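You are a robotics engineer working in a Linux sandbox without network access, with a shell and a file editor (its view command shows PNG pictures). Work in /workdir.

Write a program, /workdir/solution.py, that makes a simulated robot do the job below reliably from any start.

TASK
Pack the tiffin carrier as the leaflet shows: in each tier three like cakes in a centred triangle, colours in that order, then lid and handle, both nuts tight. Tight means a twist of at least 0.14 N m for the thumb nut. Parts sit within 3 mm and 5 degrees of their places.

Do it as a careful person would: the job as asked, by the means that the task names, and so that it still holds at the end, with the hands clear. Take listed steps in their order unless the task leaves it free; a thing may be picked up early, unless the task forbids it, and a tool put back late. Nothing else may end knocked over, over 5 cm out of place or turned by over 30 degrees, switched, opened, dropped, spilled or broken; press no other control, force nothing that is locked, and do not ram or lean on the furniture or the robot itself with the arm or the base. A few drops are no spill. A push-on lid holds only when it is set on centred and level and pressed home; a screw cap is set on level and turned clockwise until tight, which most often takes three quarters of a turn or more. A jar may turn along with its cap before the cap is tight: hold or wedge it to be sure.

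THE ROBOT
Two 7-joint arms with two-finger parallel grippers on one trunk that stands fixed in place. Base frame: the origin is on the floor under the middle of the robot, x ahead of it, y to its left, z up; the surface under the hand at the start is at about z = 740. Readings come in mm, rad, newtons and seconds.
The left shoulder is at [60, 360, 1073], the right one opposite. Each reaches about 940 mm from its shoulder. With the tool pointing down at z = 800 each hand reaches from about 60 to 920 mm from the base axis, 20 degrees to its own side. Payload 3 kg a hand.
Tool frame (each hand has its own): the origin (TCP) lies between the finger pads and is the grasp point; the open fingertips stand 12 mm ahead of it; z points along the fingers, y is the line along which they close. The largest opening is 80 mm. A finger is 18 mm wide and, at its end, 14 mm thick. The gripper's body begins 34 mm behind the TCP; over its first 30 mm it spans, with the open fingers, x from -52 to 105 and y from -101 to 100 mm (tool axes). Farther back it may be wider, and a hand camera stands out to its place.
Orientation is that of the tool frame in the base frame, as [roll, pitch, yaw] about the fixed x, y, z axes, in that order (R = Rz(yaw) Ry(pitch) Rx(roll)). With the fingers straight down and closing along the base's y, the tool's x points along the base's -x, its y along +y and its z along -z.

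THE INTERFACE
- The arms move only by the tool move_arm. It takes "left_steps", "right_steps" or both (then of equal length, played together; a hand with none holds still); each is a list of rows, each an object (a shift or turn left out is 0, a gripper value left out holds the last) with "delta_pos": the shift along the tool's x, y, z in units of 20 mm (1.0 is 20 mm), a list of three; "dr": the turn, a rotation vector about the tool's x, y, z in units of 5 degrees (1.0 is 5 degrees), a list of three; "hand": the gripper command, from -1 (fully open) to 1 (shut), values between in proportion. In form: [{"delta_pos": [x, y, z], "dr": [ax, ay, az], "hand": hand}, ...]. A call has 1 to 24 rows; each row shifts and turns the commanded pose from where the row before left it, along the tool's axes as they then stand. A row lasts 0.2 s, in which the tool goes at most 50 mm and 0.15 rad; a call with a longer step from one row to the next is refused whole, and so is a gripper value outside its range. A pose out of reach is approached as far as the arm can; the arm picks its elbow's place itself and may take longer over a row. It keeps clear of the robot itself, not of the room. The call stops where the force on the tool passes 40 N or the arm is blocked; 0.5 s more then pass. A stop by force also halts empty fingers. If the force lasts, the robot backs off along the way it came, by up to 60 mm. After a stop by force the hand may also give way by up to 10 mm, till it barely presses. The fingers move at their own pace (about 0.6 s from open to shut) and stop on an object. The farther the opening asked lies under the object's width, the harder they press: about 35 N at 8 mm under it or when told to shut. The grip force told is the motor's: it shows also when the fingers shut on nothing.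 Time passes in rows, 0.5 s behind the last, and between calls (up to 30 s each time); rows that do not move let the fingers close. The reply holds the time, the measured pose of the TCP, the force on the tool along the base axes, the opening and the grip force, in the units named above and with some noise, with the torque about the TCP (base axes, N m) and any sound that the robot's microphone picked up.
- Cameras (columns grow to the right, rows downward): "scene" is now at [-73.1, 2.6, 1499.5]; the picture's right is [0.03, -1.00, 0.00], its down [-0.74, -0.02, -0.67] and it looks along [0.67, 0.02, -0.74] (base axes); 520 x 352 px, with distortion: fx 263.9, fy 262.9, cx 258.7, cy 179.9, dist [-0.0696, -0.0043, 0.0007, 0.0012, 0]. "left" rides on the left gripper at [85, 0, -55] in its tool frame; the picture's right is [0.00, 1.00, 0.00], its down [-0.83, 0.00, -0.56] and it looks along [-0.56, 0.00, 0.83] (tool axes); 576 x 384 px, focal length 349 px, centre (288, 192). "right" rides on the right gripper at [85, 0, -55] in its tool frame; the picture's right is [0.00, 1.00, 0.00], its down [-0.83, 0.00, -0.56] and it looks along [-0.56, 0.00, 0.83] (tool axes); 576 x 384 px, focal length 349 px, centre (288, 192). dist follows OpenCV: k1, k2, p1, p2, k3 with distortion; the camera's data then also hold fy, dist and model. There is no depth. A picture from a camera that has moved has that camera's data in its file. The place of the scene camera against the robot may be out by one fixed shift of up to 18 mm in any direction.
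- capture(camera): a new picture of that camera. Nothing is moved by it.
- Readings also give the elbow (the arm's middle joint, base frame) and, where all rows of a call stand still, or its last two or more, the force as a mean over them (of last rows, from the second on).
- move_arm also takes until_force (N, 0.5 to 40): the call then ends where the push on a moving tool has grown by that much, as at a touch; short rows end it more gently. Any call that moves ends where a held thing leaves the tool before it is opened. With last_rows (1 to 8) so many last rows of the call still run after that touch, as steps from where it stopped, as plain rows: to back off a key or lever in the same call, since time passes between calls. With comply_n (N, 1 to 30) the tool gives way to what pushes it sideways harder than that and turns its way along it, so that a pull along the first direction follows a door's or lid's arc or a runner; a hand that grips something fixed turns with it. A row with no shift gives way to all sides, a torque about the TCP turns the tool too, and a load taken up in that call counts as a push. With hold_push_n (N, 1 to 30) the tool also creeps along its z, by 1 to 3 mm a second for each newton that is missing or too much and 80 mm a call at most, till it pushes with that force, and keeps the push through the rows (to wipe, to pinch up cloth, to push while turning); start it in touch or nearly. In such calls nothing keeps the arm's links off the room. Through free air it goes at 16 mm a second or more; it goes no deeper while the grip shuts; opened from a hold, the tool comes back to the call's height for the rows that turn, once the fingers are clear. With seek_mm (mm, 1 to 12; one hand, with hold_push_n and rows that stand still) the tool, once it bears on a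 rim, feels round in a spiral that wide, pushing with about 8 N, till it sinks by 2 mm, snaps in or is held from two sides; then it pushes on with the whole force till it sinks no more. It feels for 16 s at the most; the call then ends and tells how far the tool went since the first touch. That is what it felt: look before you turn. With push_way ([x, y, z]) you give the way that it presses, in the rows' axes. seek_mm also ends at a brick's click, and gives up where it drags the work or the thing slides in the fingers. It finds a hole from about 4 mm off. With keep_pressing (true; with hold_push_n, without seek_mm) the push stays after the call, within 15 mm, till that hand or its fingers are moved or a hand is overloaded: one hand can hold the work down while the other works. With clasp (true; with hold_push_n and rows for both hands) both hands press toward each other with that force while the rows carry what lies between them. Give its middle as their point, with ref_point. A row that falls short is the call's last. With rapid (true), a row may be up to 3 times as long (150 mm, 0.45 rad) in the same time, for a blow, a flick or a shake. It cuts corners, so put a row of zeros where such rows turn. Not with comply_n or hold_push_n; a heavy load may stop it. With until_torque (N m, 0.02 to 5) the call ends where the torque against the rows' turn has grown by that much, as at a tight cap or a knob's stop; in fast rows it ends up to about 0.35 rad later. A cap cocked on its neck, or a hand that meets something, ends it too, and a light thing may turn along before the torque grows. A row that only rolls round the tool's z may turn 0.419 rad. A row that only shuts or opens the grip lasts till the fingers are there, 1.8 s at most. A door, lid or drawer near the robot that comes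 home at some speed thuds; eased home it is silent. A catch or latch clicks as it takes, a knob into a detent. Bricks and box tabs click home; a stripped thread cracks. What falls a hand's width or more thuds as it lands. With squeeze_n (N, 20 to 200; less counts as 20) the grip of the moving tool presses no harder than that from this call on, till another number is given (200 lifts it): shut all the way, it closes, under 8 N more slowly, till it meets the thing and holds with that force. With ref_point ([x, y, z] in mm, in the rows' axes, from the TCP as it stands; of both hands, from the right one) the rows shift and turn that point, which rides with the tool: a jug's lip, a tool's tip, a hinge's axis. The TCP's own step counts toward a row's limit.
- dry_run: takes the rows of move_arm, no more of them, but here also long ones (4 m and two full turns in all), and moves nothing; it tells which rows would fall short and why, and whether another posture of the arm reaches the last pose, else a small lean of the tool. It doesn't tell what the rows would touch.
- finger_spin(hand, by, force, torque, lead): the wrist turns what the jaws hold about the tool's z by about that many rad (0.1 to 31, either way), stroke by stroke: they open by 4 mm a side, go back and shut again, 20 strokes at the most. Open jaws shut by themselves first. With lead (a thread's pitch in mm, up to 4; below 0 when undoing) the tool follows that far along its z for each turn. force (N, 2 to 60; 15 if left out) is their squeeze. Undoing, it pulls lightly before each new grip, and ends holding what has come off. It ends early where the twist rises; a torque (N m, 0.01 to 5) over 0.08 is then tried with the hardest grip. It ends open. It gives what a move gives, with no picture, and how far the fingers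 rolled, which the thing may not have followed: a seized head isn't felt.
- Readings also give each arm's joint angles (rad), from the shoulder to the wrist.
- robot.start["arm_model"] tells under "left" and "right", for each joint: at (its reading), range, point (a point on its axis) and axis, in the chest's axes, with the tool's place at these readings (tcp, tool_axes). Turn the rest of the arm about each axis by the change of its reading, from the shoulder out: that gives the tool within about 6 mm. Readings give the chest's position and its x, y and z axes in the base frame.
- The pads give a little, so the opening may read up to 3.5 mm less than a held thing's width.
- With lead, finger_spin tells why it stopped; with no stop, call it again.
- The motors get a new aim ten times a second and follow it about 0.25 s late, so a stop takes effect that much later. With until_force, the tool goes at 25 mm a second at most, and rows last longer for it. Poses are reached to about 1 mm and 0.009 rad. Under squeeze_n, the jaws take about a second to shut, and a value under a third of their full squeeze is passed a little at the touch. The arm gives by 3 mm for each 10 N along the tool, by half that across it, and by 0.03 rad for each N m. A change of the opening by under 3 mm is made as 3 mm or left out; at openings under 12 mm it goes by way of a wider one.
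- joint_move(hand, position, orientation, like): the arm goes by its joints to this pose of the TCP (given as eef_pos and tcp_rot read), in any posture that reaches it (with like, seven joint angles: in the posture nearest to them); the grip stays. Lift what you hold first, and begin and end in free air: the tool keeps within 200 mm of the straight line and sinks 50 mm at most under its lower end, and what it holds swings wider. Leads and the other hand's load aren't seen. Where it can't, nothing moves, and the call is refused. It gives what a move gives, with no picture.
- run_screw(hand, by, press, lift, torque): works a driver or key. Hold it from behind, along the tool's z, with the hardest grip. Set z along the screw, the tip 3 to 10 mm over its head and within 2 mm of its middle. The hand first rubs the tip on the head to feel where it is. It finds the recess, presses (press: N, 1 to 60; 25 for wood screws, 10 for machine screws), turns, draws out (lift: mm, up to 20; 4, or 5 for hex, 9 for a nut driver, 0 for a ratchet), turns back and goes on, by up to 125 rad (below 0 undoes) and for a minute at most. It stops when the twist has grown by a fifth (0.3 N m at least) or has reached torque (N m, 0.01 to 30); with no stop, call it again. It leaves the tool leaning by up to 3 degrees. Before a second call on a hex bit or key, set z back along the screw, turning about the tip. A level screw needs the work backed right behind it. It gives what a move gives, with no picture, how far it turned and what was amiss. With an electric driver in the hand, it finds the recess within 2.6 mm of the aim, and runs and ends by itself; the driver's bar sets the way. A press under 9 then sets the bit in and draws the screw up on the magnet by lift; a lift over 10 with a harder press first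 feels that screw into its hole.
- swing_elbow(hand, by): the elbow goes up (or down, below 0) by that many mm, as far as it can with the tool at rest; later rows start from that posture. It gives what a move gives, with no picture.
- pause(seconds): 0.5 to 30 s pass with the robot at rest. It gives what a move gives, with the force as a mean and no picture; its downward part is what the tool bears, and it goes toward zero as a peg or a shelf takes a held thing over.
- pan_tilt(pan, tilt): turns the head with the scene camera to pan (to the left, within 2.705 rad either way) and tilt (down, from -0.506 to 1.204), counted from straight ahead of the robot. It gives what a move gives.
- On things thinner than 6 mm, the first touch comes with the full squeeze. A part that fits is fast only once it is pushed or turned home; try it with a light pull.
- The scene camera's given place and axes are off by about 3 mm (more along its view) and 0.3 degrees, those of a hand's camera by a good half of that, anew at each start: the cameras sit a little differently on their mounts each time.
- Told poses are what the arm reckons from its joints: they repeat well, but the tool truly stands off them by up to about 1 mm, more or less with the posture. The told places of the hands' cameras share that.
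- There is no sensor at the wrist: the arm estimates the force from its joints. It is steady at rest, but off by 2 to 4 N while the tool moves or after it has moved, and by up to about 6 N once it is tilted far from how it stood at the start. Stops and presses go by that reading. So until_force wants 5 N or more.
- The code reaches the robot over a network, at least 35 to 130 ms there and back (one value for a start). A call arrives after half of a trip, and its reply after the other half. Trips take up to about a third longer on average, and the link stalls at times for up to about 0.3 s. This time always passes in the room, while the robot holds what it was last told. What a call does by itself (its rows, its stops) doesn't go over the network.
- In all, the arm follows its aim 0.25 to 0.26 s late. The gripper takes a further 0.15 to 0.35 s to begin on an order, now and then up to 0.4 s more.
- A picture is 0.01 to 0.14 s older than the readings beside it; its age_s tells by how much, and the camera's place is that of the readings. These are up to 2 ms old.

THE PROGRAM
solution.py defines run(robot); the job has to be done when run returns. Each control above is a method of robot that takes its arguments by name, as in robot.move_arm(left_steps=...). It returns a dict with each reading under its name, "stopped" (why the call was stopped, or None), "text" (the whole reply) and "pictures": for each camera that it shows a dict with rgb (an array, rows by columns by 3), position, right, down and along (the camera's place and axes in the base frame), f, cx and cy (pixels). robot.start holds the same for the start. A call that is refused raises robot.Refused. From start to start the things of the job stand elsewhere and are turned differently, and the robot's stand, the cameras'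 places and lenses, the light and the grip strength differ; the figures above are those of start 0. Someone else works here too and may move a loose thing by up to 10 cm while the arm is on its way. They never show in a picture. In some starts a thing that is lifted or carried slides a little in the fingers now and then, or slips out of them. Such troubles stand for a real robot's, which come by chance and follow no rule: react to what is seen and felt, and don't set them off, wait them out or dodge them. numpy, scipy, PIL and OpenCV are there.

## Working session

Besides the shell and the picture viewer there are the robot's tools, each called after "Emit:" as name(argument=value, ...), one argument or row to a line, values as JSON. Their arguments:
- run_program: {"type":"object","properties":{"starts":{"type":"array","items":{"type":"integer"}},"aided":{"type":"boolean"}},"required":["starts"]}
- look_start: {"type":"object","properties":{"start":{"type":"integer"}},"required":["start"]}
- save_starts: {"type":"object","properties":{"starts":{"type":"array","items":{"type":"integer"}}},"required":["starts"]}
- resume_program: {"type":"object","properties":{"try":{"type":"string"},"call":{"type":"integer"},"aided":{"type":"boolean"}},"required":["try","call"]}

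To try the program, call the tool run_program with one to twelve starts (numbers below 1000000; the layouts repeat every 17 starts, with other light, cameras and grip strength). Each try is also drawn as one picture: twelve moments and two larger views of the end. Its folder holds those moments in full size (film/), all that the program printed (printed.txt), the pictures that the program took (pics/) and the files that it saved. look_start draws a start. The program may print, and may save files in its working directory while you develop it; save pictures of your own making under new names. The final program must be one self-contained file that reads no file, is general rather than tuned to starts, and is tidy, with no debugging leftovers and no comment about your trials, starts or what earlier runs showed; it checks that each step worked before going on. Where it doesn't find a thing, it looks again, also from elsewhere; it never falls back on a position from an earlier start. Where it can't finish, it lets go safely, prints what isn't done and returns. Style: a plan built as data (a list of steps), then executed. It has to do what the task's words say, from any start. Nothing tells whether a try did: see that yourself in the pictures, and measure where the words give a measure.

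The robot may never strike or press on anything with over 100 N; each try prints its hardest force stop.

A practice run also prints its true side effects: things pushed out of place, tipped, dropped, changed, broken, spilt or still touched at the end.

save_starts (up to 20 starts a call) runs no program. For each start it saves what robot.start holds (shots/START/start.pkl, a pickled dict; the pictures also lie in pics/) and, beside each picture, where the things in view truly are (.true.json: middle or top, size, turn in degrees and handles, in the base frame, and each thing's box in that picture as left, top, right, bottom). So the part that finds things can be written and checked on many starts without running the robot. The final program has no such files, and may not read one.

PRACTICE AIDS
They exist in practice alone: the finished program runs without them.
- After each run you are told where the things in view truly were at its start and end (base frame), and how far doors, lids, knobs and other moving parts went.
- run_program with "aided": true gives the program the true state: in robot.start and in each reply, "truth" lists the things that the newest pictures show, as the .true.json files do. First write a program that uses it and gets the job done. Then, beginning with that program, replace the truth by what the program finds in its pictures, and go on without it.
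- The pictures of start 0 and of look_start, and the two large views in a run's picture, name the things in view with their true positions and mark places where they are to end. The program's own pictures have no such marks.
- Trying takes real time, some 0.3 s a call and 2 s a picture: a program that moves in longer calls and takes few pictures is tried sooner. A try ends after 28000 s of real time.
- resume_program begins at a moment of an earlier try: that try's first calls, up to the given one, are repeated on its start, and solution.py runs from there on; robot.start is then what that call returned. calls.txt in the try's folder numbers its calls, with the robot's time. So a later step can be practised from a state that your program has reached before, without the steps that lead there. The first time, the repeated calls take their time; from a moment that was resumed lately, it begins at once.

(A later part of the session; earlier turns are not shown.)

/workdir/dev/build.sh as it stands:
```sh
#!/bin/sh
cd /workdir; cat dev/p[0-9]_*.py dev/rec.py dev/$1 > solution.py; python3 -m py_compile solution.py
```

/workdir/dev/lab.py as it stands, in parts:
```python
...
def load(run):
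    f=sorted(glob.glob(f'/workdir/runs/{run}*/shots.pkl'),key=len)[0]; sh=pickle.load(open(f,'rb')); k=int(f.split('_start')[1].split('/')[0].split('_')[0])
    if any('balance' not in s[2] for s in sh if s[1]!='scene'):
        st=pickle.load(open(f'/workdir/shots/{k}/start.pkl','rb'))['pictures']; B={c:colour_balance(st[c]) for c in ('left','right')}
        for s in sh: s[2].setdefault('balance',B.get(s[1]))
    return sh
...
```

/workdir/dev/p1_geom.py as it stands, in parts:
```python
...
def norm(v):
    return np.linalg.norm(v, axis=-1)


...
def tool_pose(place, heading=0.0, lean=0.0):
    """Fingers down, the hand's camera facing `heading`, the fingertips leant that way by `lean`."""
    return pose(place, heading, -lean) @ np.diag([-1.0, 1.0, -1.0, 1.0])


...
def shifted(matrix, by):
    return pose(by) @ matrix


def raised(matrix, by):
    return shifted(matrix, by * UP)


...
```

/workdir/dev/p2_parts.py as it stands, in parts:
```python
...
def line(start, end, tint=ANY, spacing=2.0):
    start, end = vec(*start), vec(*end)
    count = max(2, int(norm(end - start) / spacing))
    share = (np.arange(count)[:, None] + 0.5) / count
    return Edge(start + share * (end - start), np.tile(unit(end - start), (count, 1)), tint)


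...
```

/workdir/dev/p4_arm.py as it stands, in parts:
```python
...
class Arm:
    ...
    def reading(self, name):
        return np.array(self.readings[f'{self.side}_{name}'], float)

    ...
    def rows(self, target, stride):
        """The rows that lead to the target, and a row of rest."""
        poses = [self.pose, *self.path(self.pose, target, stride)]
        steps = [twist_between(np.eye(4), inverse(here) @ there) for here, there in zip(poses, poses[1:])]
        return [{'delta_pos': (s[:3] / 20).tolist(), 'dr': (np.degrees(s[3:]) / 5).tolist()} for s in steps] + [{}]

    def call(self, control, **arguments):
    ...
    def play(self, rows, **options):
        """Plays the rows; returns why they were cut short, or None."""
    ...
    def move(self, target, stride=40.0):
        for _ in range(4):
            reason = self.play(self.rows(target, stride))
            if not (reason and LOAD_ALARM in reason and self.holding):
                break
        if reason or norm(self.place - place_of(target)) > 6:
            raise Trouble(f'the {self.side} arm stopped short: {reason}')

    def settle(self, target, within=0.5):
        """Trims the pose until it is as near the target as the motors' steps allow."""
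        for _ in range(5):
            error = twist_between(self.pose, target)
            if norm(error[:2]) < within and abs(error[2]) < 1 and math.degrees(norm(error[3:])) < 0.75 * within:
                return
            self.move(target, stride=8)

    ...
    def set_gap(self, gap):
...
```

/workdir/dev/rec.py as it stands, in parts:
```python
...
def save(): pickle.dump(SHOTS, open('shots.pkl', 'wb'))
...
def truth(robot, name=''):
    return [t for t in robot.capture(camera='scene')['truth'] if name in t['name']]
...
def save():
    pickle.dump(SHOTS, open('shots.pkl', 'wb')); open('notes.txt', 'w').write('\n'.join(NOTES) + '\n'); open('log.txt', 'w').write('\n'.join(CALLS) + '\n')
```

View /workdir/tmp/s.png

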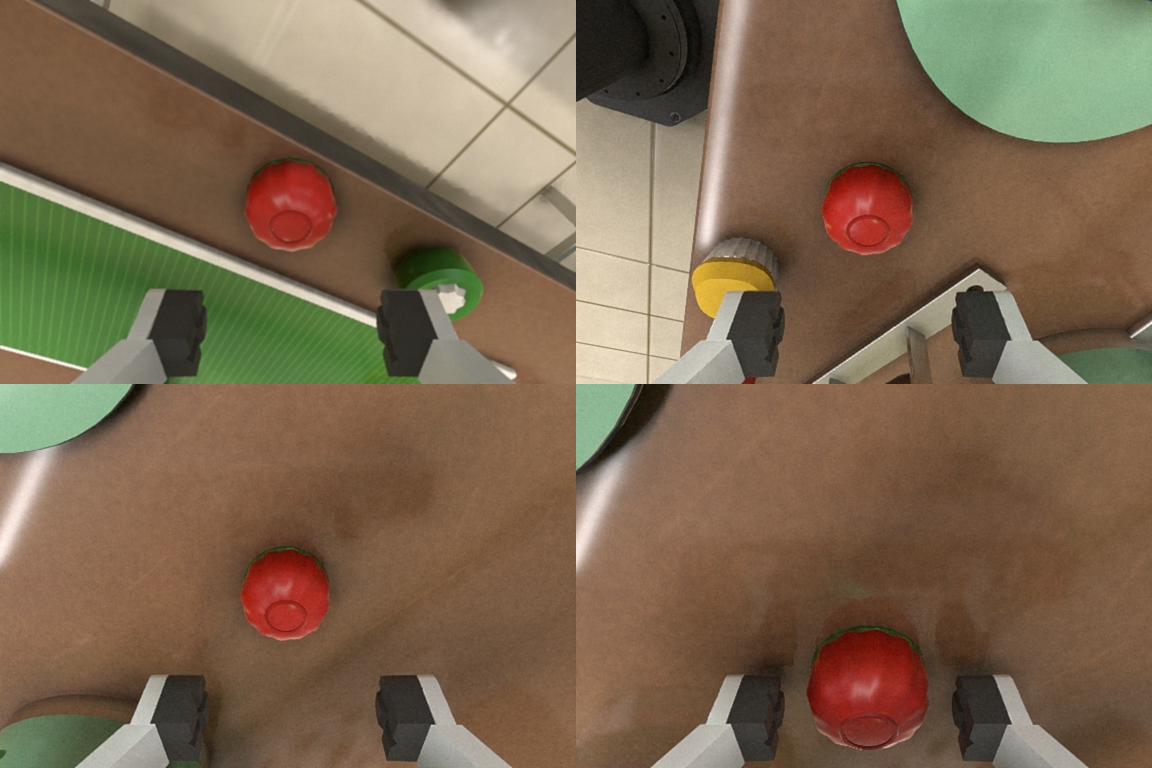

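```bash
cd /workdir; cat > solution.py <<'E'
def run(robot):
    def g(gap):
        return robot.move_arm(left_steps=[{'hand': 1 - gap / 40}, {}])
    def s(r): return '%.1f/%.1f%s' % (r['left_finger_gap'], r['left_grip_force'], '!' if r['stopped'] else '')
    r = robot.capture(camera='left'); print([k for k in r if k != 'pictures'][:12])
    if 'left_finger_gap' not in r: print(r['text'][:300]); return
    for o, gap in ((52, 32.5), (52, 32.5), (52, 32.5), (41, 32.5), (41, 32.5), (52, 34), (52, 34), (37, 34), (37, 34), (36, 33), (36, 33)):
        g(52); r = g(o); t0 = r['time']
        r = robot.move_arm(left_steps=[{'hand': 1 - gap / 40, 'delta_pos': [0, 0, 0.002]}]); line = ['%.1f:' % (r['time'] - t0) + s(r)]
        for _ in range(9):
            r = robot.capture(camera='left'); line.append('%.1f:' % (r['time'] - t0) + s(r))
        print(o, gap, ' '.join(line))
    g(52)
E
```

```text
(no output)
```

Emit:
resume_program(
  try="017_start0",
  call=152,
  aided=false,
)

```text
start 0: the program ran to its end; ended at 270 s after 1 calls; force stops 0; side effects: none; picture: runs/019_start0/film.png
truly, at the start (base frame, mm): tiffin frame middle [643.0, 101.0, 830.0], turned -92.0 degrees; tiffin tier middle [695.0, 310.0, 763.0], turned -78.0 degrees; ang ku cake middle [422.0, 40.0, 751.0], turned -162.0 degrees; ang ku cake middle [785.0, -260.0, 751.0], turned -114.0 degrees; ang ku cake middle [414.0, -215.0, 751.0], turned -58.0 degrees; tiffin tier middle [718.0, -113.0, 763.0], turned -94.0 degrees; pandan cup cake middle [573.0, -229.0, 757.0], turned -112.0 degrees; pandan cup cake middle [417.0, -132.0, 751.0], turned 4.0 degrees; pandan cup cake middle [685.0, -339.0, 751.0], turned 87.0 degrees; tiffin tier middle [828.0, 552.0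, 763.0], turned -171.0 degrees; apam cake middle [416.0, 145.0, 753.0], turned 149.0 degrees; apam cake middle [717.0, -273.0, 753.0], turned 84.0 degrees; apam cake middle [537.0, -60.0, 759.0], turned -111.0 degrees; tiffin lid middle [493.0, 315.0, 755.0], turned -117.0 degrees; tiffin handle middle [503.0, 95.0, 762.0], turned -110.0 degrees; thumb nut middle [859.0, 350.0, 747.0], turned 42.0 degrees
truly, at the end (base frame, mm): tiffin frame middle [643.0, 101.0, 830.0], turned -92.0 degrees; tiffin tier middle [642.0, 102.0, 771.0], turned -92.0 degrees; ang ku cake middle [422.0, 40.0, 751.0], turned -162.0 degrees; ang ku cake middle [785.0, -260.0, 751.0], turned -114.0 degrees; ang ku cake middle [641.0, 280.0, 751.0], turned 33.0 degrees; tiffin tier middle [718.0, -113.0, 763.0], turned -94.0 degrees; pandan cup cake middle [573.0, -229.0, 757.0], turned -112.0 degrees; pandan cup cake middle [417.0, -132.0, 751.0], turned 4.0 degrees; pandan cup cake middle [685.0, -339.0, 751.0], turned 87.0 degrees; apam cake middle [416.0, 145.0, 753.0], turned 149.0 degrees; apam cake middle [717.0, -273.0, 753.0], turned 84.0 degrees; apam cake middle [537.0, -60.0, 759.0], turned -111.0 degrees; tiffin lid middle [493.0, 315.0, 755.0], turned -117.0 degrees; tiffin handle middle [503.0, 95.0, 762.0], turned -110.0 degrees; thumb nut middle [743.0, -332.0, 747.0], turned 87.0 degrees; leaflet middle [941.0, 9.0, 873.0], turned -92.0 degrees
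['stopped', 'text', 'taken']
taken
```

```bash
cd /workdir; cat > dev/e6.py <<'E'
def run(robot):
    readings = dict(robot.start)
    L, R = Arm(robot, 'left', readings), Arm(robot, 'right', readings)
    def g(arm, gap):
        r = arm.call('move_arm', **{arm.side + '_steps': [{'hand': 1 - gap / 40}, {}]})
        return '%.1f/%.1f%s' % (arm.gap, arm.reading('grip_force'), '!' if r['stopped'] else '')
    out = open('t.txt', 'w')
    try:
        for arm, name, xy, z, h in ((R, 'ang', (414, -215), 19, 20), (R, 'pandan', (417, -132), 22, 10), (L, 'apam', (416, 145), 22, -10)):
            def cake(): return min(truth(robot, name), key=lambda t: norm(vec(*t['centre'][:2]) - xy))
            c = cake(); tool = tool_pose((*c['centre'][:2], TABLE + z), h)
            arm.move(raised(tool, 150)); arm.set_gap(52); arm.move(raised(tool, 30)); arm.settle(tool)
            for gap in (36, 35, 34.5, 34, 33.5):
                line = []
                for o in (52, 52, 41, 41, 38.5, 38.5):
                    g(arm, o); line.append(g(arm, gap))
                out.write('%s %s %s\n' % (name, gap, ' '.join(line)))
                if gap < 36:
                    for t in (raised(tool, 25), raised(tool, 150), shifted(raised(tool, 150), (150, 0, 0)), raised(tool, 150), raised(tool, 40)):
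                        why = arm.play(arm.rows(t, 10 if t[2, 3] < 790 else 40))
                        if why: out.write('   stop %s\n' % why[:70])
                    c = cake(); out.write('   lifted %.1f/%.1f %s tilt %s\n' % (arm.gap, arm.reading('grip_force'), arm.place - vec(*c['centre'][:2], c['foot_top_z'][0]), c['tilt']))
                    if c['foot_top_z'][0] < 750:
                        g(arm, 52); tool = tool_pose((*c['centre'][:2], TABLE + z), h); arm.move(raised(tool, 40))
                    arm.settle(tool)
                out.flush()
            arm.set_gap(52); arm.move(raised(tool, 200))
            if name == 'pandan': arm.move(tool_pose((450, -520, 1110)))
    except Trouble as e: print('TROUBLE', e)
    finally: save()
E
sh dev/build.sh e6.py
```

```text
(no output)
```

Emit:
run_program(
  starts=[0,17],
  aided=true,
)

```text
start 0: the program ran to its end; ended at 439 s after 323 calls; force stops 0; side effects: none; picture: runs/020_start0/film.png
truly, at the start (base frame, mm): tiffin frame middle [643.0, 101.0, 830.0], turned -92.0 degrees; tiffin tier middle [695.0, 310.0, 763.0], turned -78.0 degrees; ang ku cake middle [422.0, 40.0, 751.0], turned -162.0 degrees; ang ku cake middle [785.0, -260.0, 751.0], turned -114.0 degrees; ang ku cake middle [414.0, -215.0, 751.0], turned -58.0 degrees; tiffin tier middle [718.0, -113.0, 763.0], turned -94.0 degrees; pandan cup cake middle [573.0, -229.0, 757.0], turned -112.0 degrees; pandan cup cake middle [417.0, -132.0, 751.0], turned 4.0 degrees; pandan cup cake middle [685.0, -339.0, 751.0], turned 87.0 degrees; tiffin tier middle [828.0, 552.0, 763.0], turned -171.0 degrees; apam cake middle [416.0, 145.0, 753.0], turned 149.0 degrees; apam cake middle [717.0, -273.0,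 753.0], turned 84.0 degrees; apam cake middle [537.0, -60.0, 759.0], turned -111.0 degrees; tiffin lid middle [493.0, 315.0, 755.0], turned -117.0 degrees; tiffin handle middle [503.0, 95.0, 762.0], turned -110.0 degrees; thumb nut middle [859.0, 350.0, 747.0], turned 42.0 degrees
truly, at the end (base frame, mm): tiffin frame middle [643.0, 101.0, 830.0], turned -92.0 degrees; tiffin tier middle [695.0, 310.0, 763.0], turned -78.0 degrees; ang ku cake middle [417.0, 37.0, 751.0], turned -162.0 degrees; ang ku cake middle [785.0, -260.0, 751.0], turned -114.0 degrees; ang ku cake middle [414.0, -217.0, 751.0], turned -54.0 degrees; tiffin tier middle [718.0, -113.0, 763.0], turned -94.0 degrees; pandan cup cake middle [573.0, -229.0, 757.0], turned -112.0 degrees; pandan cup cake middle [416.0, -133.0, 751.0], turned 0.0 degrees; pandan cup cake middle [685.0, -339.0, 751.0], turned 87.0 degrees; tiffin tier middle [828.0, 552.0, 763.0], turned -171.0 degrees; apam cake middle [432.0, 95.0, 753.0], turned 151.0 degrees; apam cake middle [717.0, -273.0, 753.0], turned 84.0 degrees; apam cake middle [537.0, -60.0, 759.0], turned -111.0 degrees; tiffin lid middle [493.0, 315.0, 755.0], turned -117.0 degrees; tiffin handle middle [503.0, 95.0, 762.0], turned -110.0 degrees; thumb nut middle [859.0, 350.0, 747.0], turned 42.0 degrees

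start 17: the program ran to its end; ended at 441 s after 331 calls; force stops 0; side effects: none; picture: runs/020_start17/film.png
truly, at the start (base frame, mm): tiffin frame middle [643.0, 101.0, 830.0], turned -92.0 degrees; tiffin tier middle [695.0, 310.0, 763.0], turned -78.0 degrees; ang ku cake middle [422.0, 40.0, 751.0], turned -162.0 degrees; ang ku cake middle [785.0, -260.0, 751.0], turned -114.0 degrees; ang ku cake middle [414.0, -215.0, 751.0], turned -58.0 degrees; tiffin tier middle [718.0, -113.0, 763.0], turned -94.0 degrees; pandan cup cake middle [573.0, -229.0, 757.0], turned -112.0 degrees; pandan cup cake middle [417.0, -132.0, 751.0], turned 4.0 degrees; pandan cup cake middle [685.0, -339.0, 751.0], turned 87.0 degrees; tiffin tier middle [828.0, 552.0, 763.0], turned -171.0 degrees; apam cake middle [416.0, 145.0, 753.0], turned 149.0 degrees; apam cake middle [717.0, -273.0, 753.0], turned 84.0 degrees; apam cake middle [537.0, -60.0, 759.0], turned -111.0 degrees; tiffin lid middle [493.0, 315.0, 755.0], turned -117.0 degrees; tiffin handle middle [503.0, 95.0, 762.0], turned -110.0 degrees; thumb nut middle [859.0, 350.0, 747.0], turned 42.0 degrees
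truly, at the end (base frame, mm): tiffin frame middle [643.0, 101.0, 830.0], turned -92.0 degrees; tiffin tier middle [695.0, 310.0, 763.0], turned -78.0 degrees; ang ku cake middle [420.0, -53.0, 751.0], turned -164.0 degrees; ang ku cake middle [785.0, -260.0, 751.0], turned -114.0 degrees; ang ku cake middle [415.0, -214.0, 751.0], turned -55.0 degrees; tiffin tier middle [718.0, -113.0, 763.0], turned -94.0 degrees; pandan cup cake middle [574.0, -228.0, 757.0], turned -113.0 degrees; pandan cup cake middle [410.0, -125.0, 751.0], turned 3.0 degrees; pandan cup cake middle [685.0, -339.0, 751.0], turned 87.0 degrees; tiffin tier middle [828.0, 552.0, 763.0], turned -171.0 degrees; apam cake middle [417.0, 145.0, 753.0], turned 150.0 degrees; apam cake middle [717.0, -273.0, 753.0], turned 84.0 degrees; apam cake middle [538.0, -60.0, 759.0], turned -110.0 degrees; tiffin lid middle [493.0, 315.0, 755.0], turned -117.0 degrees; tiffin handle middle [503.0, 95.0, 762.0], turned -110.0 degrees; thumb nut middle [859.0, 350.0, 747.0], turned 42.0 degrees
```

```bash
cd /workdir; for d in runs/020*; do echo $d; cat $d/t.txt; done
```

```text
runs/020_start0
ang 36 36.0/0.0 36.0/0.5 36.0/0.0 36.0/0.1 36.0/0.0 36.0/0.0
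ang 35 35.4/0.3 33.7/2.2 33.7/2.2 33.7/2.1 33.7/2.4 33.7/3.1
   lifted 33.7/2.5 [  -7.6 -255.4   58.6] tilt 0
ang 34.5 35.0/1.8 33.3/2.4! 35.0/1.3 28.2/12.0! 32.6/1.5 32.6/1.8
   lifted 32.6/1.7 [  5.6 256.6  59.2] tilt 0
ang 34 34.0/1.0! 34.3/1.3 28.2/13.3! 34.3/0.8 32.6/2.3 34.0/1.4!
   lifted 34.0/1.0 [  -5.7 -254.5   58.7] tilt 0
ang 33.5 32.6/2.3 33.7/1.1 32.3/2.4 33.7/1.0! 34.0/1.3 32.6/2.0
   lifted 32.6/1.8 [  6.5 255.8  58.6] tilt 0
pandan 36 35.7/0.6 35.7/0.4 36.0/0.8 36.0/0.4 36.0/0.0 36.4/0.5
pandan 35 33.7/2.5 35.0/0.9! 35.4/1.1 32.6/3.6 35.0/1.2! 35.4/1.3
   lifted 35.4/0.5 [-0.3  0.  22.2] tilt 0
pandan 34.5 34.7/1.8! 35.0/1.0 33.7/2.2! 33.3/2.1! 34.7/1.5 32.3/4.0!
   lifted 35.4/0.1 [-0.4 -0.4 62. ] tilt 0
pandan 34 32.6/28.0! 34.3/0.5 34.3/0.1 34.0/1.3! 34.3/0.4 34.3/0.2
   lifted 33.7/0.1 [-0.4  0.9 61.7] tilt 0
pandan 33.5 34.0/1.5 32.6/2.6 33.7/1.5 32.3/2.2 33.7/1.2! 34.0/1.5
   lifted 34.0/0.7 [ 0.3 -0.3 22.3] tilt 1
apam 36 36.0/0.1 36.0/0.0 36.0/0.1 36.0/0.1 36.0/0.1 36.0/0.0
apam 35 35.0/0.1 35.0/0.1 35.0/0.1 35.0/0.0 35.0/0.1 35.0/0.1
   lifted 35.0/0.0 [-16.6  50.8  61.8] tilt 0
apam 34.5 34.3/1.3! 34.7/1.5 32.3/4.3 34.7/1.5! 34.7/1.3 34.3/0.7
   lifted 34.7/1.4 [ 0.3  0.1 22.2] tilt 0
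apam 34 34.0/1.9! 34.3/1.1 33.0/2.3! 34.3/1.1 32.0/4.4! 34.3/1.1
   lifted 34.3/1.4 [ 0.9  0.5 22.5] tilt 0
apam 33.5 33.7/2.4 33.7/1.2! 34.0/1.0 33.7/1.5! 34.0/1.6 33.7/1.9!
   lifted 33.7/1.8 [ 0.3 -0.3 22.4] tilt 0
runs/020_start17
ang 36 36.1/0.2 36.1/0.1 36.1/0.3 36.1/0.1 36.1/0.2 36.1/0.0
ang 35 35.2/0.7 33.4/1.7 33.4/1.7 33.4/2.0 33.6/2.8 33.4/1.7
   lifted 33.6/2.2 [  -8.2 -254.9   58.7] tilt 0
ang 34.5 34.7/1.3 32.2/3.8! 34.5/1.6! 35.0/1.6 33.8/1.7! 32.2/3.7!
   lifted 35.2/0.0 [  7.9 255.   59. ] tilt 0
ang 34 31.5/3.6! 27.6/12.3! 32.2/2.0 34.3/0.5 35.2/0.1 35.2/0.1
   lifted 35.2/0.1 [-0.7 -1.4 59.3] tilt 0
ang 33.5 33.4/1.2! 33.6/0.8! 33.8/0.9 32.2/2.3 33.4/0.9! 33.8/2.0
   lifted 33.6/0.9 [  -7.5 -254.    59.4] tilt 0
pandan 36 35.9/0.7 35.9/0.0 36.1/0.6 36.1/0.6 36.1/0.4 36.3/0.7
pandan 35 35.0/0.1 35.2/0.0 35.2/0.3 35.0/1.2 35.2/0.4 35.2/0.3
   lifted 35.2/0.1 [-157.1   97.5   56.5] tilt 0
pandan 34.5 34.5/1.4! 35.0/0.9 28.3/13.1! 32.7/1.9 34.3/0.3 34.5/0.2
   lifted 34.5/0.7 [ 159.3 -100.    62.4] tilt 0
pandan 34 32.7/2.6 33.8/0.1! 34.3/0.9 34.0/0.0 34.3/0.4 34.0/0.6
   lifted 34.0/0.6 [-160.3  100.    55.9] tilt 0
pandan 33.5 33.4/1.3! 33.8/1.4 31.3/3.9! 33.4/1.1! 33.8/0.9 31.3/4.3!
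   lifted 34.0/0.1 [ 163.5 -104.6   62.3] tilt 0
apam 36 36.1/0.6 36.1/0.0 36.1/0.3 36.3/0.0 36.3/0.1 36.3/0.5
apam 35 33.6/2.4 33.6/2.4 33.6/2.0 33.6/1.6 33.8/1.9 34.7/0.6!
   lifted 34.7/0.3 [-120.7  205.2   56.4] tilt 0
apam 34.5 33.1/2.6 34.5/0.4! 34.7/1.0 34.0/0.0 34.3/0.2 34.3/0.3
   lifted 34.3/0.4 [ 120.6 -204.9   61.5] tilt 0
apam 34 31.7/3.9! 34.0/0.6! 34.5/1.2 32.9/2.6! 34.3/0.9 31.7/4.3!
   lifted 34.5/0.1 [ 1.5 -0.4 62.2] tilt 0
apam 33.5 34.0/1.4 27.6/14.0! 33.8/1.0 33.4/0.6 33.6/0.7 33.8/0.8
   lifted 33.8/0.4 [-121.8  204.9   55.8] tilt 0
```

```bash
cd /workdir; cat > solution.py <<'E'
import pickle, time
import numpy as np
def run(robot):
    def g(gap):
        return robot.move_arm(left_steps=[{'hand': 1 - gap / 40}, {}])
    def s(r): return '%.1f/%.1f%s' % (r['left_finger_gap'], r['left_grip_force'], '!' if r['stopped'] else '')
    out = open('t.txt', 'w'); strips = []
    for o, gap in ((52, 33), (52, 33), (52, 33), (41, 33), (41, 33), (41, 33)):
        r = g(o); t0 = r['time']
        r = robot.move_arm(left_steps=[{'hand': 1 - gap / 40, 'delta_pos': [0, 0, 0.002]}]); line = ['%.1f:' % (r['time'] - t0) + s(r)]
        strips.append([robot.capture(camera='left')['pictures']['left']['rgb'][295:300].mean(0) for _ in range(14)])
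        r = robot.pause(seconds=0.5); line.append('%.1f:' % (r['time'] - t0) + s(r))
        print(o, gap, ' '.join(line), file=out)
    pickle.dump(strips, open('strips.pkl', 'wb'))
    for n in (1, 2, 3, 4, 5, 6, 7):
        for k in range(5):
            r = g(41); t0 = r['time']
            r = robot.move_arm(left_steps=[{'hand': 1 - 33 / 40, 'delta_pos': [0, 0, 0.002 * (-1) ** (i + k)]} for i in range(n)]); line = ['%.1f:' % (r['time'] - t0) + s(r)]
            for _ in range(4):
                r = robot.pause(seconds=0.5); line.append('%.1f:' % (r['time'] - t0) + s(r))
            print(n, ' '.join(line), file=out)
    g(52)
E
```

```text
(no output)
```

Emit:
resume_program(
  try="017_start0",
  call=152,
  aided=false,
)

```text
start 0: the program ran to its end; ended at 562 s after 313 calls; force stops 0; side effects: none; picture: runs/021_start0/film.png
truly, at the start (base frame, mm): tiffin frame middle [643.0, 101.0, 830.0], turned -92.0 degrees; tiffin tier middle [695.0, 310.0, 763.0], turned -78.0 degrees; ang ku cake middle [422.0, 40.0, 751.0], turned -162.0 degrees; ang ku cake middle [785.0, -260.0, 751.0], turned -114.0 degrees; ang ku cake middle [414.0, -215.0, 751.0], turned -58.0 degrees; tiffin tier middle [718.0, -113.0, 763.0], turned -94.0 degrees; pandan cup cake middle [573.0, -229.0, 757.0], turned -112.0 degrees; pandan cup cake middle [417.0, -132.0, 751.0], turned 4.0 degrees; pandan cup cake middle [685.0, -339.0, 751.0], turned 87.0 degrees; tiffin tier middle [828.0, 552.0, 763.0], turned -171.0 degrees; apam cake middle [416.0, 145.0, 753.0], turned 149.0 degrees; apam cake middle [717.0, -273.0, 753.0], turned 84.0 degrees; apam cake middle [537.0, -60.0, 759.0], turned -111.0 degrees; tiffin lid middle [493.0, 315.0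, 755.0], turned -117.0 degrees; tiffin handle middle [503.0, 95.0, 762.0], turned -110.0 degrees; thumb nut middle [859.0, 350.0, 747.0], turned 42.0 degrees
truly, at the end (base frame, mm): tiffin frame middle [643.0, 101.0, 830.0], turned -92.0 degrees; tiffin tier middle [642.0, 102.0, 771.0], turned -92.0 degrees; ang ku cake middle [422.0, 40.0, 751.0], turned -162.0 degrees; ang ku cake middle [785.0, -260.0, 751.0], turned -114.0 degrees; ang ku cake middle [641.0, 279.0, 751.0], turned 31.0 degrees; tiffin tier middle [718.0, -113.0, 763.0], turned -94.0 degrees; pandan cup cake middle [573.0, -229.0, 757.0], turned -112.0 degrees; pandan cup cake middle [417.0, -132.0, 751.0], turned 4.0 degrees; pandan cup cake middle [685.0, -339.0, 751.0], turned 87.0 degrees; apam cake middle [416.0, 145.0, 753.0], turned 149.0 degrees; apam cake middle [717.0, -273.0, 753.0], turned 84.0 degrees; apam cake middle [537.0, -60.0, 759.0], turned -111.0 degrees; tiffin lid middle [493.0, 315.0, 755.0], turned -117.0 degrees; tiffin handle middle [503.0, 95.0, 762.0], turned -110.0 degrees; thumb nut middle [743.0, -332.0, 747.0], turned 87.0 degrees; leaflet middle [941.0, 9.0, 873.0], turned -92.0 degrees
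```

```bash
cd /workdir; d=$(ls -d runs/021*); cat $d/t.txt; sed -n 153,175p $d/calls.txt; python3 - <<'E'
import pickle,numpy as np,cv2,glob
S=pickle.load(open(glob.glob('/workdir/runs/021*/strips.pkl')[0],'rb'))
im=np.vstack([np.vstack([np.repeat(np.array(s),8,0),np.full((6,576,3),255)]) for s in S]).astype(np.uint8)
cv2.imwrite('/workdir/tmp/s.png',cv2.resize(im[:,130:450,::-1],None,fx=3,fy=1,interpolation=cv2.INTER_NEAREST))
E
```

```text
52 33 1.2:33.3/1.5 4.1:33.3/1.3
52 33 1.4:32.0/2.8! 4.2:32.0/3.0
52 33 1.0:33.3/1.6 3.8:33.3/1.5
41 33 1.4:32.0/2.2! 4.1:32.0/2.2
41 33 1.1:33.7/1.2 3.8:33.3/1.5
41 33 1.0:32.3/2.5 3.8:32.3/2.9
1 1.4:30.9/3.9! 2.5:34.3/1.0 3.6:33.0/0.1 4.7:33.3/1.9 5.8:33.3/1.4
1 1.1:32.0/3.4 2.2:32.0/2.9 3.3:32.0/2.7 4.4:32.0/3.4 5.5:32.0/2.8
1 1.2:33.3/1.4 2.3:33.3/1.2 3.4:33.3/2.1 4.6:33.3/1.4 5.7:33.3/1.4
1 1.3:30.9/3.8! 2.4:33.7/9.9 3.5:33.0/0.1 4.6:33.3/1.6 5.7:33.3/1.5
1 1.0:32.3/2.4 2.1:32.3/2.5 3.2:32.3/2.3 4.3:32.3/2.3 5.4:32.3/2.4
2 1.2:32.0/2.1 2.3:32.0/3.1 3.4:32.0/3.5 4.5:32.0/2.9 5.6:32.0/3.1
2 1.2:33.3/1.2 2.4:33.3/1.2 3.5:33.3/0.6 4.6:33.3/1.6 5.7:33.3/1.0
2 1.4:28.2/1.6! 2.5:33.0/1.8 3.6:33.0/1.7 4.7:33.0/1.3 5.8:33.0/2.0
2 1.3:33.3/0.9 2.4:33.3/1.0 3.5:33.3/1.1 4.6:33.3/1.6 5.7:33.3/1.3
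2 1.1:32.3/2.3! 2.3:32.3/2.7 3.4:32.3/2.2 4.5:32.3/2.8 5.6:32.3/2.1
3 1.4:30.9/3.7! 2.5:34.0/0.8 3.6:27.2/13.7 4.7:33.3/1.6 5.8:33.3/1.4
3 1.6:30.6/4.3! 2.7:33.7/9.5 3.8:32.6/0.0 4.9:33.0/1.0 6.0:33.0/1.3
3 1.6:33.3/1.0 2.7:33.3/1.3 3.9:33.3/1.6 5.0:33.3/1.6 6.0:33.3/1.5
3 1.2:32.3/2.0! 2.3:32.3/2.0 3.5:32.3/2.2 4.6:32.3/1.8 5.7:32.3/2.3
3 1.4:32.0/2.6 2.5:32.0/2.6 3.7:32.0/2.9 4.8:32.0/2.4 6.1:32.0/2.7
4 1.8:33.3/1.9 2.9:33.3/2.0 4.0:33.3/1.6 5.1:33.3/1.5 6.3:33.3/1.8
4 1.2:32.0/2.7! 2.3:32.0/2.8 3.4:32.0/2.8 4.5:32.0/3.1 5.6:32.0/2.3
4 1.6:33.3/1.5 2.7:33.3/1.7 3.8:33.3/1.2 4.9:33.3/1.2 6.0:33.3/2.3
4 2.4:34.0/0.7 3.5:33.3/1.3 4.6:33.3/1.3 5.8:33.3/1.6 6.9:33.3/1.7
4 1.2:32.3/2.0! 2.3:32.3/2.1 3.4:32.3/2.2 4.5:32.3/2.4 5.6:32.3/2.4
5 1.3:31.6/2.9! 2.4:31.6/3.3 3.5:31.6/2.4 4.6:31.6/3.5 5.7:31.6/3.0
5 2.1:33.3/1.7 3.2:33.3/1.6 4.3:33.3/1.4 5.4:33.3/2.0 6.5:33.3/2.1
5 1.6:30.6/3.6! 2.7:34.0/1.5 3.8:33.3/1.9 4.9:33.3/1.2 6.1:33.3/1.7
5 2.3:32.0/2.6 3.3:32.0/2.6 4.5:32.0/2.8 5.6:32.0/3.1 6.7:32.0/2.6
5 2.0:33.3/1.2 3.1:33.3/0.9 4.2:33.3/1.7 5.3:33.3/1.9 6.4:33.3/1.8
6 2.3:32.0/3.3 3.4:32.0/2.3 4.5:32.0/2.6 5.6:32.0/2.6 6.7:32.0/2.6
6 2.2:33.3/1.1 3.4:33.3/1.1 4.5:33.3/1.0 5.6:33.3/1.2 6.7:33.3/2.1
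6 1.4:27.2/14.0! 2.5:33.0/1.4 3.6:33.0/1.3 4.7:33.0/1.9 5.9:33.0/1.3
6 2.0:33.3/1.5 3.1:33.3/1.6 4.2:33.3/1.3 5.3:33.3/1.2 6.4:33.3/1.3
6 2.3:33.0/1.8 3.4:33.0/1.3 4.5:33.0/1.6 5.6:33.0/1.5 6.7:33.0/1.6
7 2.4:33.3/1.5 3.6:33.3/0.6 4.7:33.3/1.0 5.8:33.3/0.9 6.9:33.3/1.5
7 1.2:27.2/13.5! 2.3:33.0/1.4 3.4:33.0/1.9 4.5:33.0/2.0 5.6:33.0/1.7
7 2.5:33.3/1.6 3.6:33.3/1.7 4.7:33.3/1.5 5.8:33.3/1.3 6.9:33.3/1.6
7 1.3:27.2/13.5! 2.5:33.0/1.8 3.6:33.0/1.7 4.7:33.0/2.0 5.8:33.0/1.6
7 2.4:33.3/0.9 3.5:33.3/1.4 4.6:33.3/1.5 5.7:33.3/1.7 6.8:33.3/1.4
153 270.4 s move_arm
154 271.6 s move_arm
155 271.7 s capture
156 271.9 s capture
157 272.0 s capture
158 272.1 s capture
159 272.4 s capture
160 272.5 s capture
161 272.6 s capture
162 272.7 s capture
163 272.8 s capture
164 272.9 s capture
165 273.0 s capture
166 273.1 s capture
167 273.3 s capture
168 273.4 s capture
169 274.5 s pause
170 275.9 s move_arm
171 277.3 s move_arm
172 277.4 s capture
173 277.6 s capture
174 277.7 s capture
175 277.8 s capture
```

View /workdir/tmp/s.png

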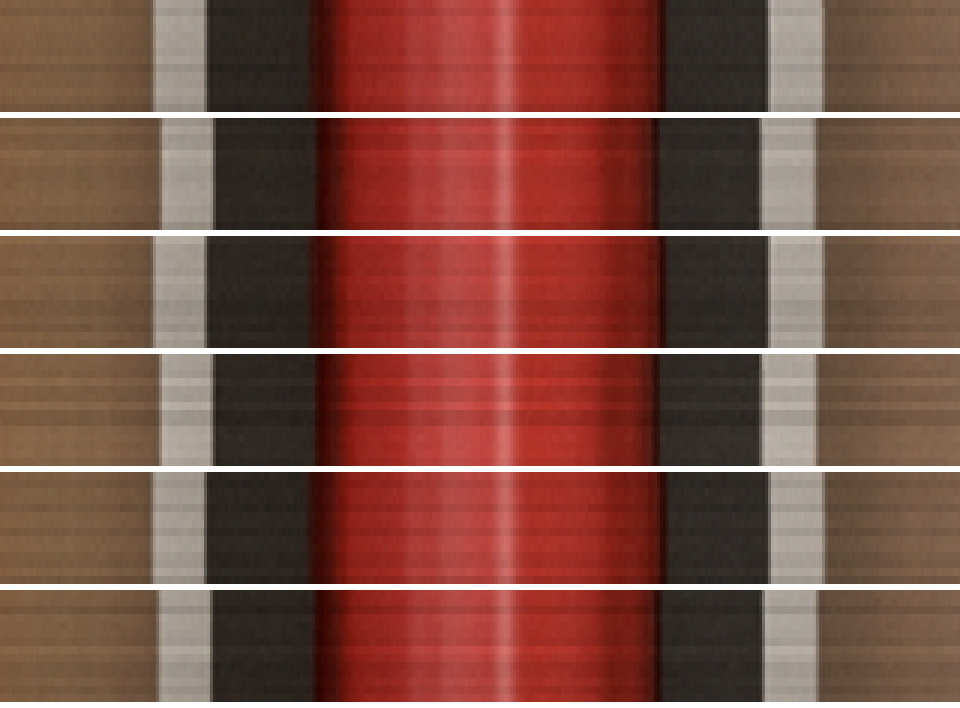

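```bash
cd /workdir; cat > solution.py <<'E'
def run(robot):
    def g(gap):
        return robot.move_arm(left_steps=[{'hand': 1 - gap / 40}, {}])
    def s(r): return '%.1f/%.1f%s' % (r['left_finger_gap'], r['left_grip_force'], '!' if r['stopped'] else '')
    robot.capture(camera='left')
    for gap in (35, 30, 26, 0):
        a = s(g(gap)); b = s(robot.pause(seconds=3)); robot.capture(camera='left'); g(52)
        c = []
        for p in (36, 35, 34): c.append(s(g(p))); g(52)
        t = [t for t in robot.capture(camera='left')['truth'] if 'ang' in t['name']][-1]
        print(gap, a, b, c, t)
E
```

```text
(no output)
```

Emit:
resume_program(
  try="017_start0",
  call=152,
  aided=true,
)

```text
start 0: the program ran to its end; ended at 334 s after 45 calls; force stops 0; side effects: tingkat red2 broken; picture: runs/022_start0/film.png
truly, at the start (base frame, mm): tiffin frame middle [643.0, 101.0, 830.0], turned -92.0 degrees; tiffin tier middle [695.0, 310.0, 763.0], turned -78.0 degrees; ang ku cake middle [422.0, 40.0, 751.0], turned -162.0 degrees; ang ku cake middle [785.0, -260.0, 751.0], turned -114.0 degrees; ang ku cake middle [414.0, -215.0, 751.0], turned -58.0 degrees; tiffin tier middle [718.0, -113.0, 763.0], turned -94.0 degrees; pandan cup cake middle [573.0, -229.0, 757.0], turned -112.0 degrees; pandan cup cake middle [417.0, -132.0, 751.0], turned 4.0 degrees; pandan cup cake middle [685.0, -339.0, 751.0], turned 87.0 degrees; tiffin tier middle [828.0, 552.0, 763.0], turned -171.0 degrees; apam cake middle [416.0, 145.0, 753.0], turned 149.0 degrees; apam cake middle [717.0, -273.0, 753.0], turned 84.0 degrees; apam cake middle [537.0, -60.0, 759.0], turned -111.0 degrees; tiffin lid middle [493.0, 315.0, 755.0], turned -117.0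 degrees; tiffin handle middle [503.0, 95.0, 762.0], turned -110.0 degrees; thumb nut middle [859.0, 350.0, 747.0], turned 42.0 degrees
truly, at the end (base frame, mm): tiffin frame middle [643.0, 101.0, 830.0], turned -92.0 degrees; tiffin tier middle [642.0, 102.0, 771.0], turned -92.0 degrees; ang ku cake middle [422.0, 40.0, 751.0], turned -162.0 degrees; ang ku cake middle [785.0, -260.0, 751.0], turned -114.0 degrees; ang ku cake middle [641.0, 279.0, 751.0], turned 31.0 degrees; tiffin tier middle [718.0, -113.0, 763.0], turned -94.0 degrees; pandan cup cake middle [573.0, -229.0, 757.0], turned -112.0 degrees; pandan cup cake middle [417.0, -132.0, 751.0], turned 4.0 degrees; pandan cup cake middle [685.0, -339.0, 751.0], turned 87.0 degrees; apam cake middle [416.0, 145.0, 753.0], turned 149.0 degrees; apam cake middle [717.0, -273.0, 753.0], turned 84.0 degrees; apam cake middle [537.0, -60.0, 759.0], turned -111.0 degrees; tiffin lid middle [493.0, 315.0, 755.0], turned -117.0 degrees; tiffin handle middle [503.0, 95.0, 762.0], turned -110.0 degrees; thumb nut middle [743.0, -332.0, 747.0], turned 87.0 degrees; leaflet middle [941.0, 9.0, 873.0], turned -92.0 degrees
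35 35.0/0.4 35.0/0.1 ['36.0/0.0', '35.0/0.1', '34.3/0.7'] {'name': 'ang ku cake', 'centre': [641.0, 279.0, 751.0], 'size': [37.0, 37.0, 22.0], 'yaw': 33.0, 'tilt': 0, 'foot_top_z': [740.0, 762.0]}
30 31.3/3.5 31.3/3.5 ['36.4/0.1', '35.4/0.4', '32.6/2.6'] {'name': 'ang ku cake', 'centre': [641.0, 279.0, 751.0], 'size': [37.0, 37.0, 22.0], 'yaw': 32.0, 'tilt': 0, 'foot_top_z': [740.0, 762.0]}
26 28.6/9.5 28.2/9.9 ['36.4/0.0', '35.4/1.0', '32.6/2.0'] {'name': 'ang ku cake', 'centre': [641.0, 279.0, 751.0], 'size': [37.0, 37.0, 22.0], 'yaw': 32.0, 'tilt': 0, 'foot_top_z': [740.0, 762.0]}
0 20.7/32.1 19.4/27.1 ['36.4/0.1', '35.4/0.2', '34.3/0.1'] {'name': 'ang ku cake', 'centre': [641.0, 279.0, 751.0], 'size': [37.0, 37.0, 22.0], 'yaw': 31.0, 'tilt': 0, 'foot_top_z': [740.0, 762.0]}
```

```bash
cd /workdir; python3 - <<'E'
import cv2,glob,numpy as np
fs=sorted(glob.glob('/workdir/runs/022*/pics/*left.png'))[-9:]
ims=[cv2.resize(cv2.imread(x)[215:384,190:390],None,fx=1.8,fy=1.8) for x in fs]
cv2.imwrite('/workdir/tmp/s.png',np.vstack([np.hstack(ims[i:i+3]) for i in (0,3,6)]))
E
```

```text
(no output)
```

View /workdir/tmp/s.png

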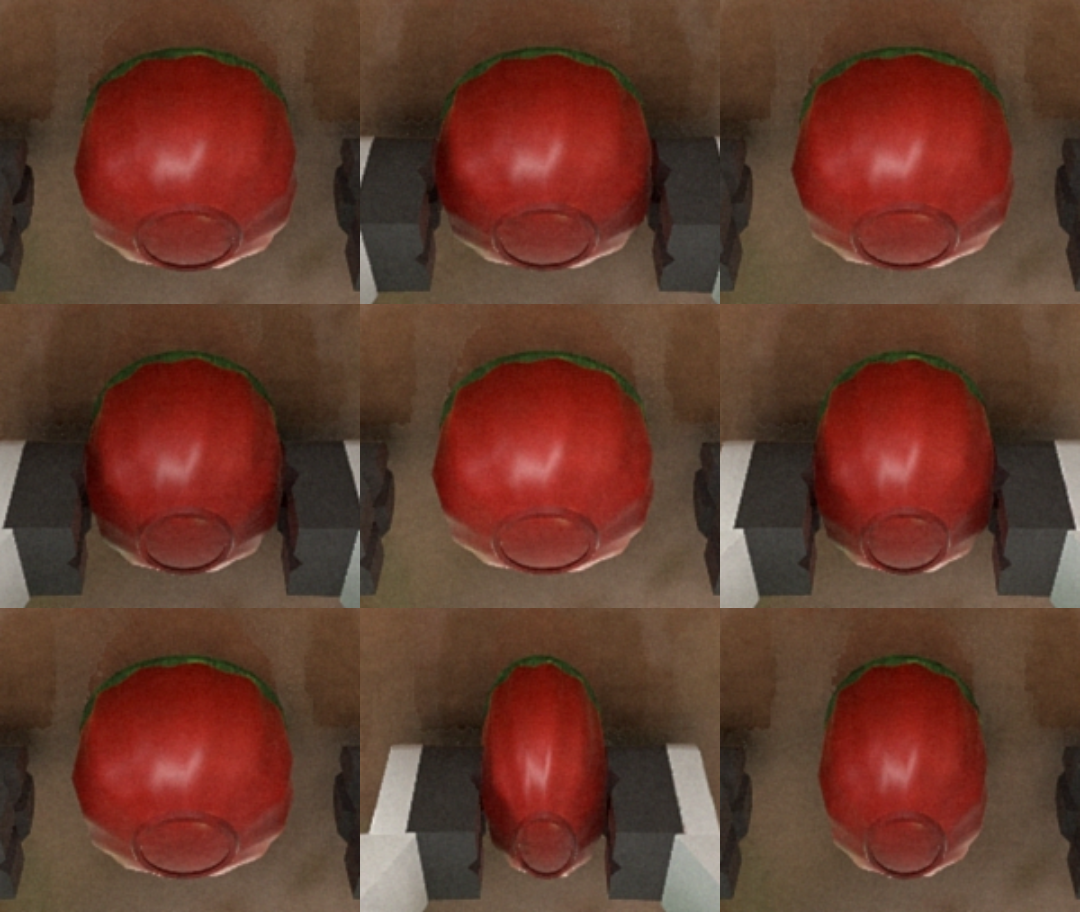

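```bash
cd /workdir; cat > dev/e6.py <<'E'
def run(robot):
    readings = dict(robot.start)
    L, R = Arm(robot, 'left', readings), Arm(robot, 'right', readings)
    def g(arm, gap):
        r = arm.call('move_arm', **{arm.side + '_steps': [{'hand': 1 - gap / 40}, {}]})
        return '%.1f/%.1f%s' % (arm.gap, arm.reading('grip_force'), '!' if r['stopped'] else '')
    out = open('t.txt', 'w')
    try:
        for arm, name, xy, z, h in ((R, 'ang', (414, -215), 19, 20), (R, 'pandan', (417, -132), 22, 10), (L, 'apam', (416, 145), 22, -10)):
            def cake(): return min((t for t in robot.capture(camera=arm.side)['truth'] if name in t['name']), key=lambda t: norm(vec(*t['centre'][:2]) - xy))
            tool = tool_pose((*xy, TABLE + z), h)
            arm.move(raised(tool, 100)); c = cake(); tool = tool_pose((*c['centre'][:2], TABLE + z), h); arm.set_gap(52); arm.move(raised(tool, 30)); arm.settle(tool)
            for gap in (32, 31.5, 31, 30.5, 30, 29):
                line = []
                for o in (52, 52, 52, 52, 41, 41, 41):
                    g(arm, o); line.append(g(arm, gap))
                for t in (raised(tool, 25), raised(tool, 150), shifted(raised(tool, 150), (150, 0, 0)), raised(tool, 150), raised(tool, 40)):
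                    why = arm.play(arm.rows(t, 10 if t[2, 3] < 790 else 40))
                    if why: line.append('STOP')
                c = cake(); out.write('%s %s %s | %.1f/%.1f %s\n' % (name, gap, ' '.join(line), arm.gap, arm.reading('grip_force'), arm.place - vec(*c['centre'][:2], c['foot_top_z'][0])))
                arm.settle(tool); out.flush()
            arm.set_gap(52); arm.move(raised(tool, 200))
            if name == 'pandan': arm.move(tool_pose((450, -520, 1110)))
    except Trouble as e: print('TROUBLE', e)
    finally: save()
E
sh dev/build.sh e6.py
```

```text
(no output)
```

Emit:
run_program(
  starts=[0,17],
  aided=true,
)

```text
start 0: the program ran to its end; ended at 409 s after 297 calls; force stops 0; side effects: tingkat red2 broken; tingkat green1 broken; picture: runs/023_start0/film.png
truly, at the start (base frame, mm): tiffin frame middle [643.0, 101.0, 830.0], turned -92.0 degrees; tiffin tier middle [695.0, 310.0, 763.0], turned -78.0 degrees; ang ku cake middle [422.0, 40.0, 751.0], turned -162.0 degrees; ang ku cake middle [785.0, -260.0, 751.0], turned -114.0 degrees; ang ku cake middle [414.0, -215.0, 751.0], turned -58.0 degrees; tiffin tier middle [718.0, -113.0, 763.0], turned -94.0 degrees; pandan cup cake middle [573.0, -229.0, 757.0], turned -112.0 degrees; pandan cup cake middle [417.0, -132.0, 751.0], turned 4.0 degrees; pandan cup cake middle [685.0, -339.0, 751.0], turned 87.0 degrees; tiffin tier middle [828.0, 552.0, 763.0], turned -171.0 degrees; apam cake middle [416.0, 145.0, 753.0], turned 149.0 degrees; apam cake middle [717.0, -273.0, 753.0], turned 84.0 degrees; apam cake middle [537.0, -60.0, 759.0], turned -111.0 degrees; tiffin lid middle [493.0, 315.0, 755.0], turned -117.0 degrees; tiffin handle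 middle [503.0, 95.0, 762.0], turned -110.0 degrees; thumb nut middle [859.0, 350.0, 747.0], turned 42.0 degrees
truly, at the end (base frame, mm): tiffin frame middle [643.0, 101.0, 830.0], turned -92.0 degrees; tiffin tier middle [695.0, 310.0, 763.0], turned -78.0 degrees; ang ku cake middle [422.0, 40.0, 751.0], turned -162.0 degrees; ang ku cake middle [413.0, -215.0, 751.0], turned -55.0 degrees; tiffin tier middle [718.0, -113.0, 763.0], turned -94.0 degrees; pandan cup cake middle [573.0, -229.0, 757.0], turned -112.0 degrees; pandan cup cake middle [422.0, -130.0, 747.0], turned -4.0 degrees; pandan cup cake middle [685.0, -339.0, 751.0], turned 87.0 degrees; tiffin tier middle [828.0, 552.0, 763.0], turned -171.0 degrees; apam cake middle [416.0, 145.0, 753.0], turned 149.0 degrees; apam cake middle [717.0, -273.0, 753.0], turned 84.0 degrees; apam cake middle [537.0, -60.0, 759.0], turned -111.0 degrees; tiffin lid middle [493.0, 315.0, 755.0], turned -117.0 degrees; tiffin handle middle [503.0, 95.0, 762.0], turned -110.0 degrees; thumb nut middle [859.0, 350.0, 747.0], turned 42.0 degrees; thumb nut middle [743.0, -332.0, 747.0], turned 87.0 degrees
TROUBLE the right arm stopped short: None

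start 17: the program ran to its end; ended at 573 s after 436 calls; force stops 0; side effects: tingkat red2 broken; tingkat green1 broken; tingkat yellow0 broken; picture: runs/023_start17/film.png
truly, at the start (base frame, mm): tiffin frame middle [643.0, 101.0, 830.0], turned -92.0 degrees; tiffin tier middle [695.0, 310.0, 763.0], turned -78.0 degrees; ang ku cake middle [422.0, 40.0, 751.0], turned -162.0 degrees; ang ku cake middle [785.0, -260.0, 751.0], turned -114.0 degrees; ang ku cake middle [414.0, -215.0, 751.0], turned -58.0 degrees; tiffin tier middle [718.0, -113.0, 763.0], turned -94.0 degrees; pandan cup cake middle [573.0, -229.0, 757.0], turned -112.0 degrees; pandan cup cake middle [417.0, -132.0, 751.0], turned 4.0 degrees; pandan cup cake middle [685.0, -339.0, 751.0], turned 87.0 degrees; tiffin tier middle [828.0, 552.0, 763.0], turned -171.0 degrees; apam cake middle [416.0, 145.0, 753.0], turned 149.0 degrees; apam cake middle [717.0, -273.0, 753.0], turned 84.0 degrees; apam cake middle [537.0, -60.0, 759.0], turned -111.0 degrees; tiffin lid middle [493.0, 315.0, 755.0], turned -117.0 degrees; tiffin handle middle [503.0, 95.0, 762.0], turned -110.0 degrees; thumb nut middle [859.0, 350.0, 747.0], turned 42.0 degrees
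truly, at the end (base frame, mm): tiffin frame middle [643.0, 101.0, 830.0], turned -92.0 degrees; tiffin tier middle [695.0, 310.0, 763.0], turned -78.0 degrees; ang ku cake middle [422.0, 40.0, 751.0], turned -162.0 degrees; ang ku cake middle [785.0, -260.0, 751.0], turned -114.0 degrees; ang ku cake middle [415.0, -214.0, 751.0], turned -60.0 degrees; tiffin tier middle [718.0, -113.0, 763.0], turned -94.0 degrees; pandan cup cake middle [573.0, -229.0, 757.0], turned -112.0 degrees; pandan cup cake middle [415.0, -132.0, 747.0], turned 2.0 degrees; pandan cup cake middle [685.0, -339.0, 751.0], turned 87.0 degrees; apam cake middle [416.0, 145.0, 753.0], turned 150.0 degrees; apam cake middle [717.0, -273.0, 753.0], turned 84.0 degrees; apam cake middle [537.0, -60.0, 759.0], turned -111.0 degrees; tiffin lid middle [493.0, 315.0, 755.0], turned -117.0 degrees; tiffin handle middle [503.0, 95.0, 762.0], turned -110.0 degrees; thumb nut middle [743.0, -332.0, 747.0], turned 87.0 degrees; kuih board middle [525.0, -185.0, 743.0], turned -90.0 degrees
```

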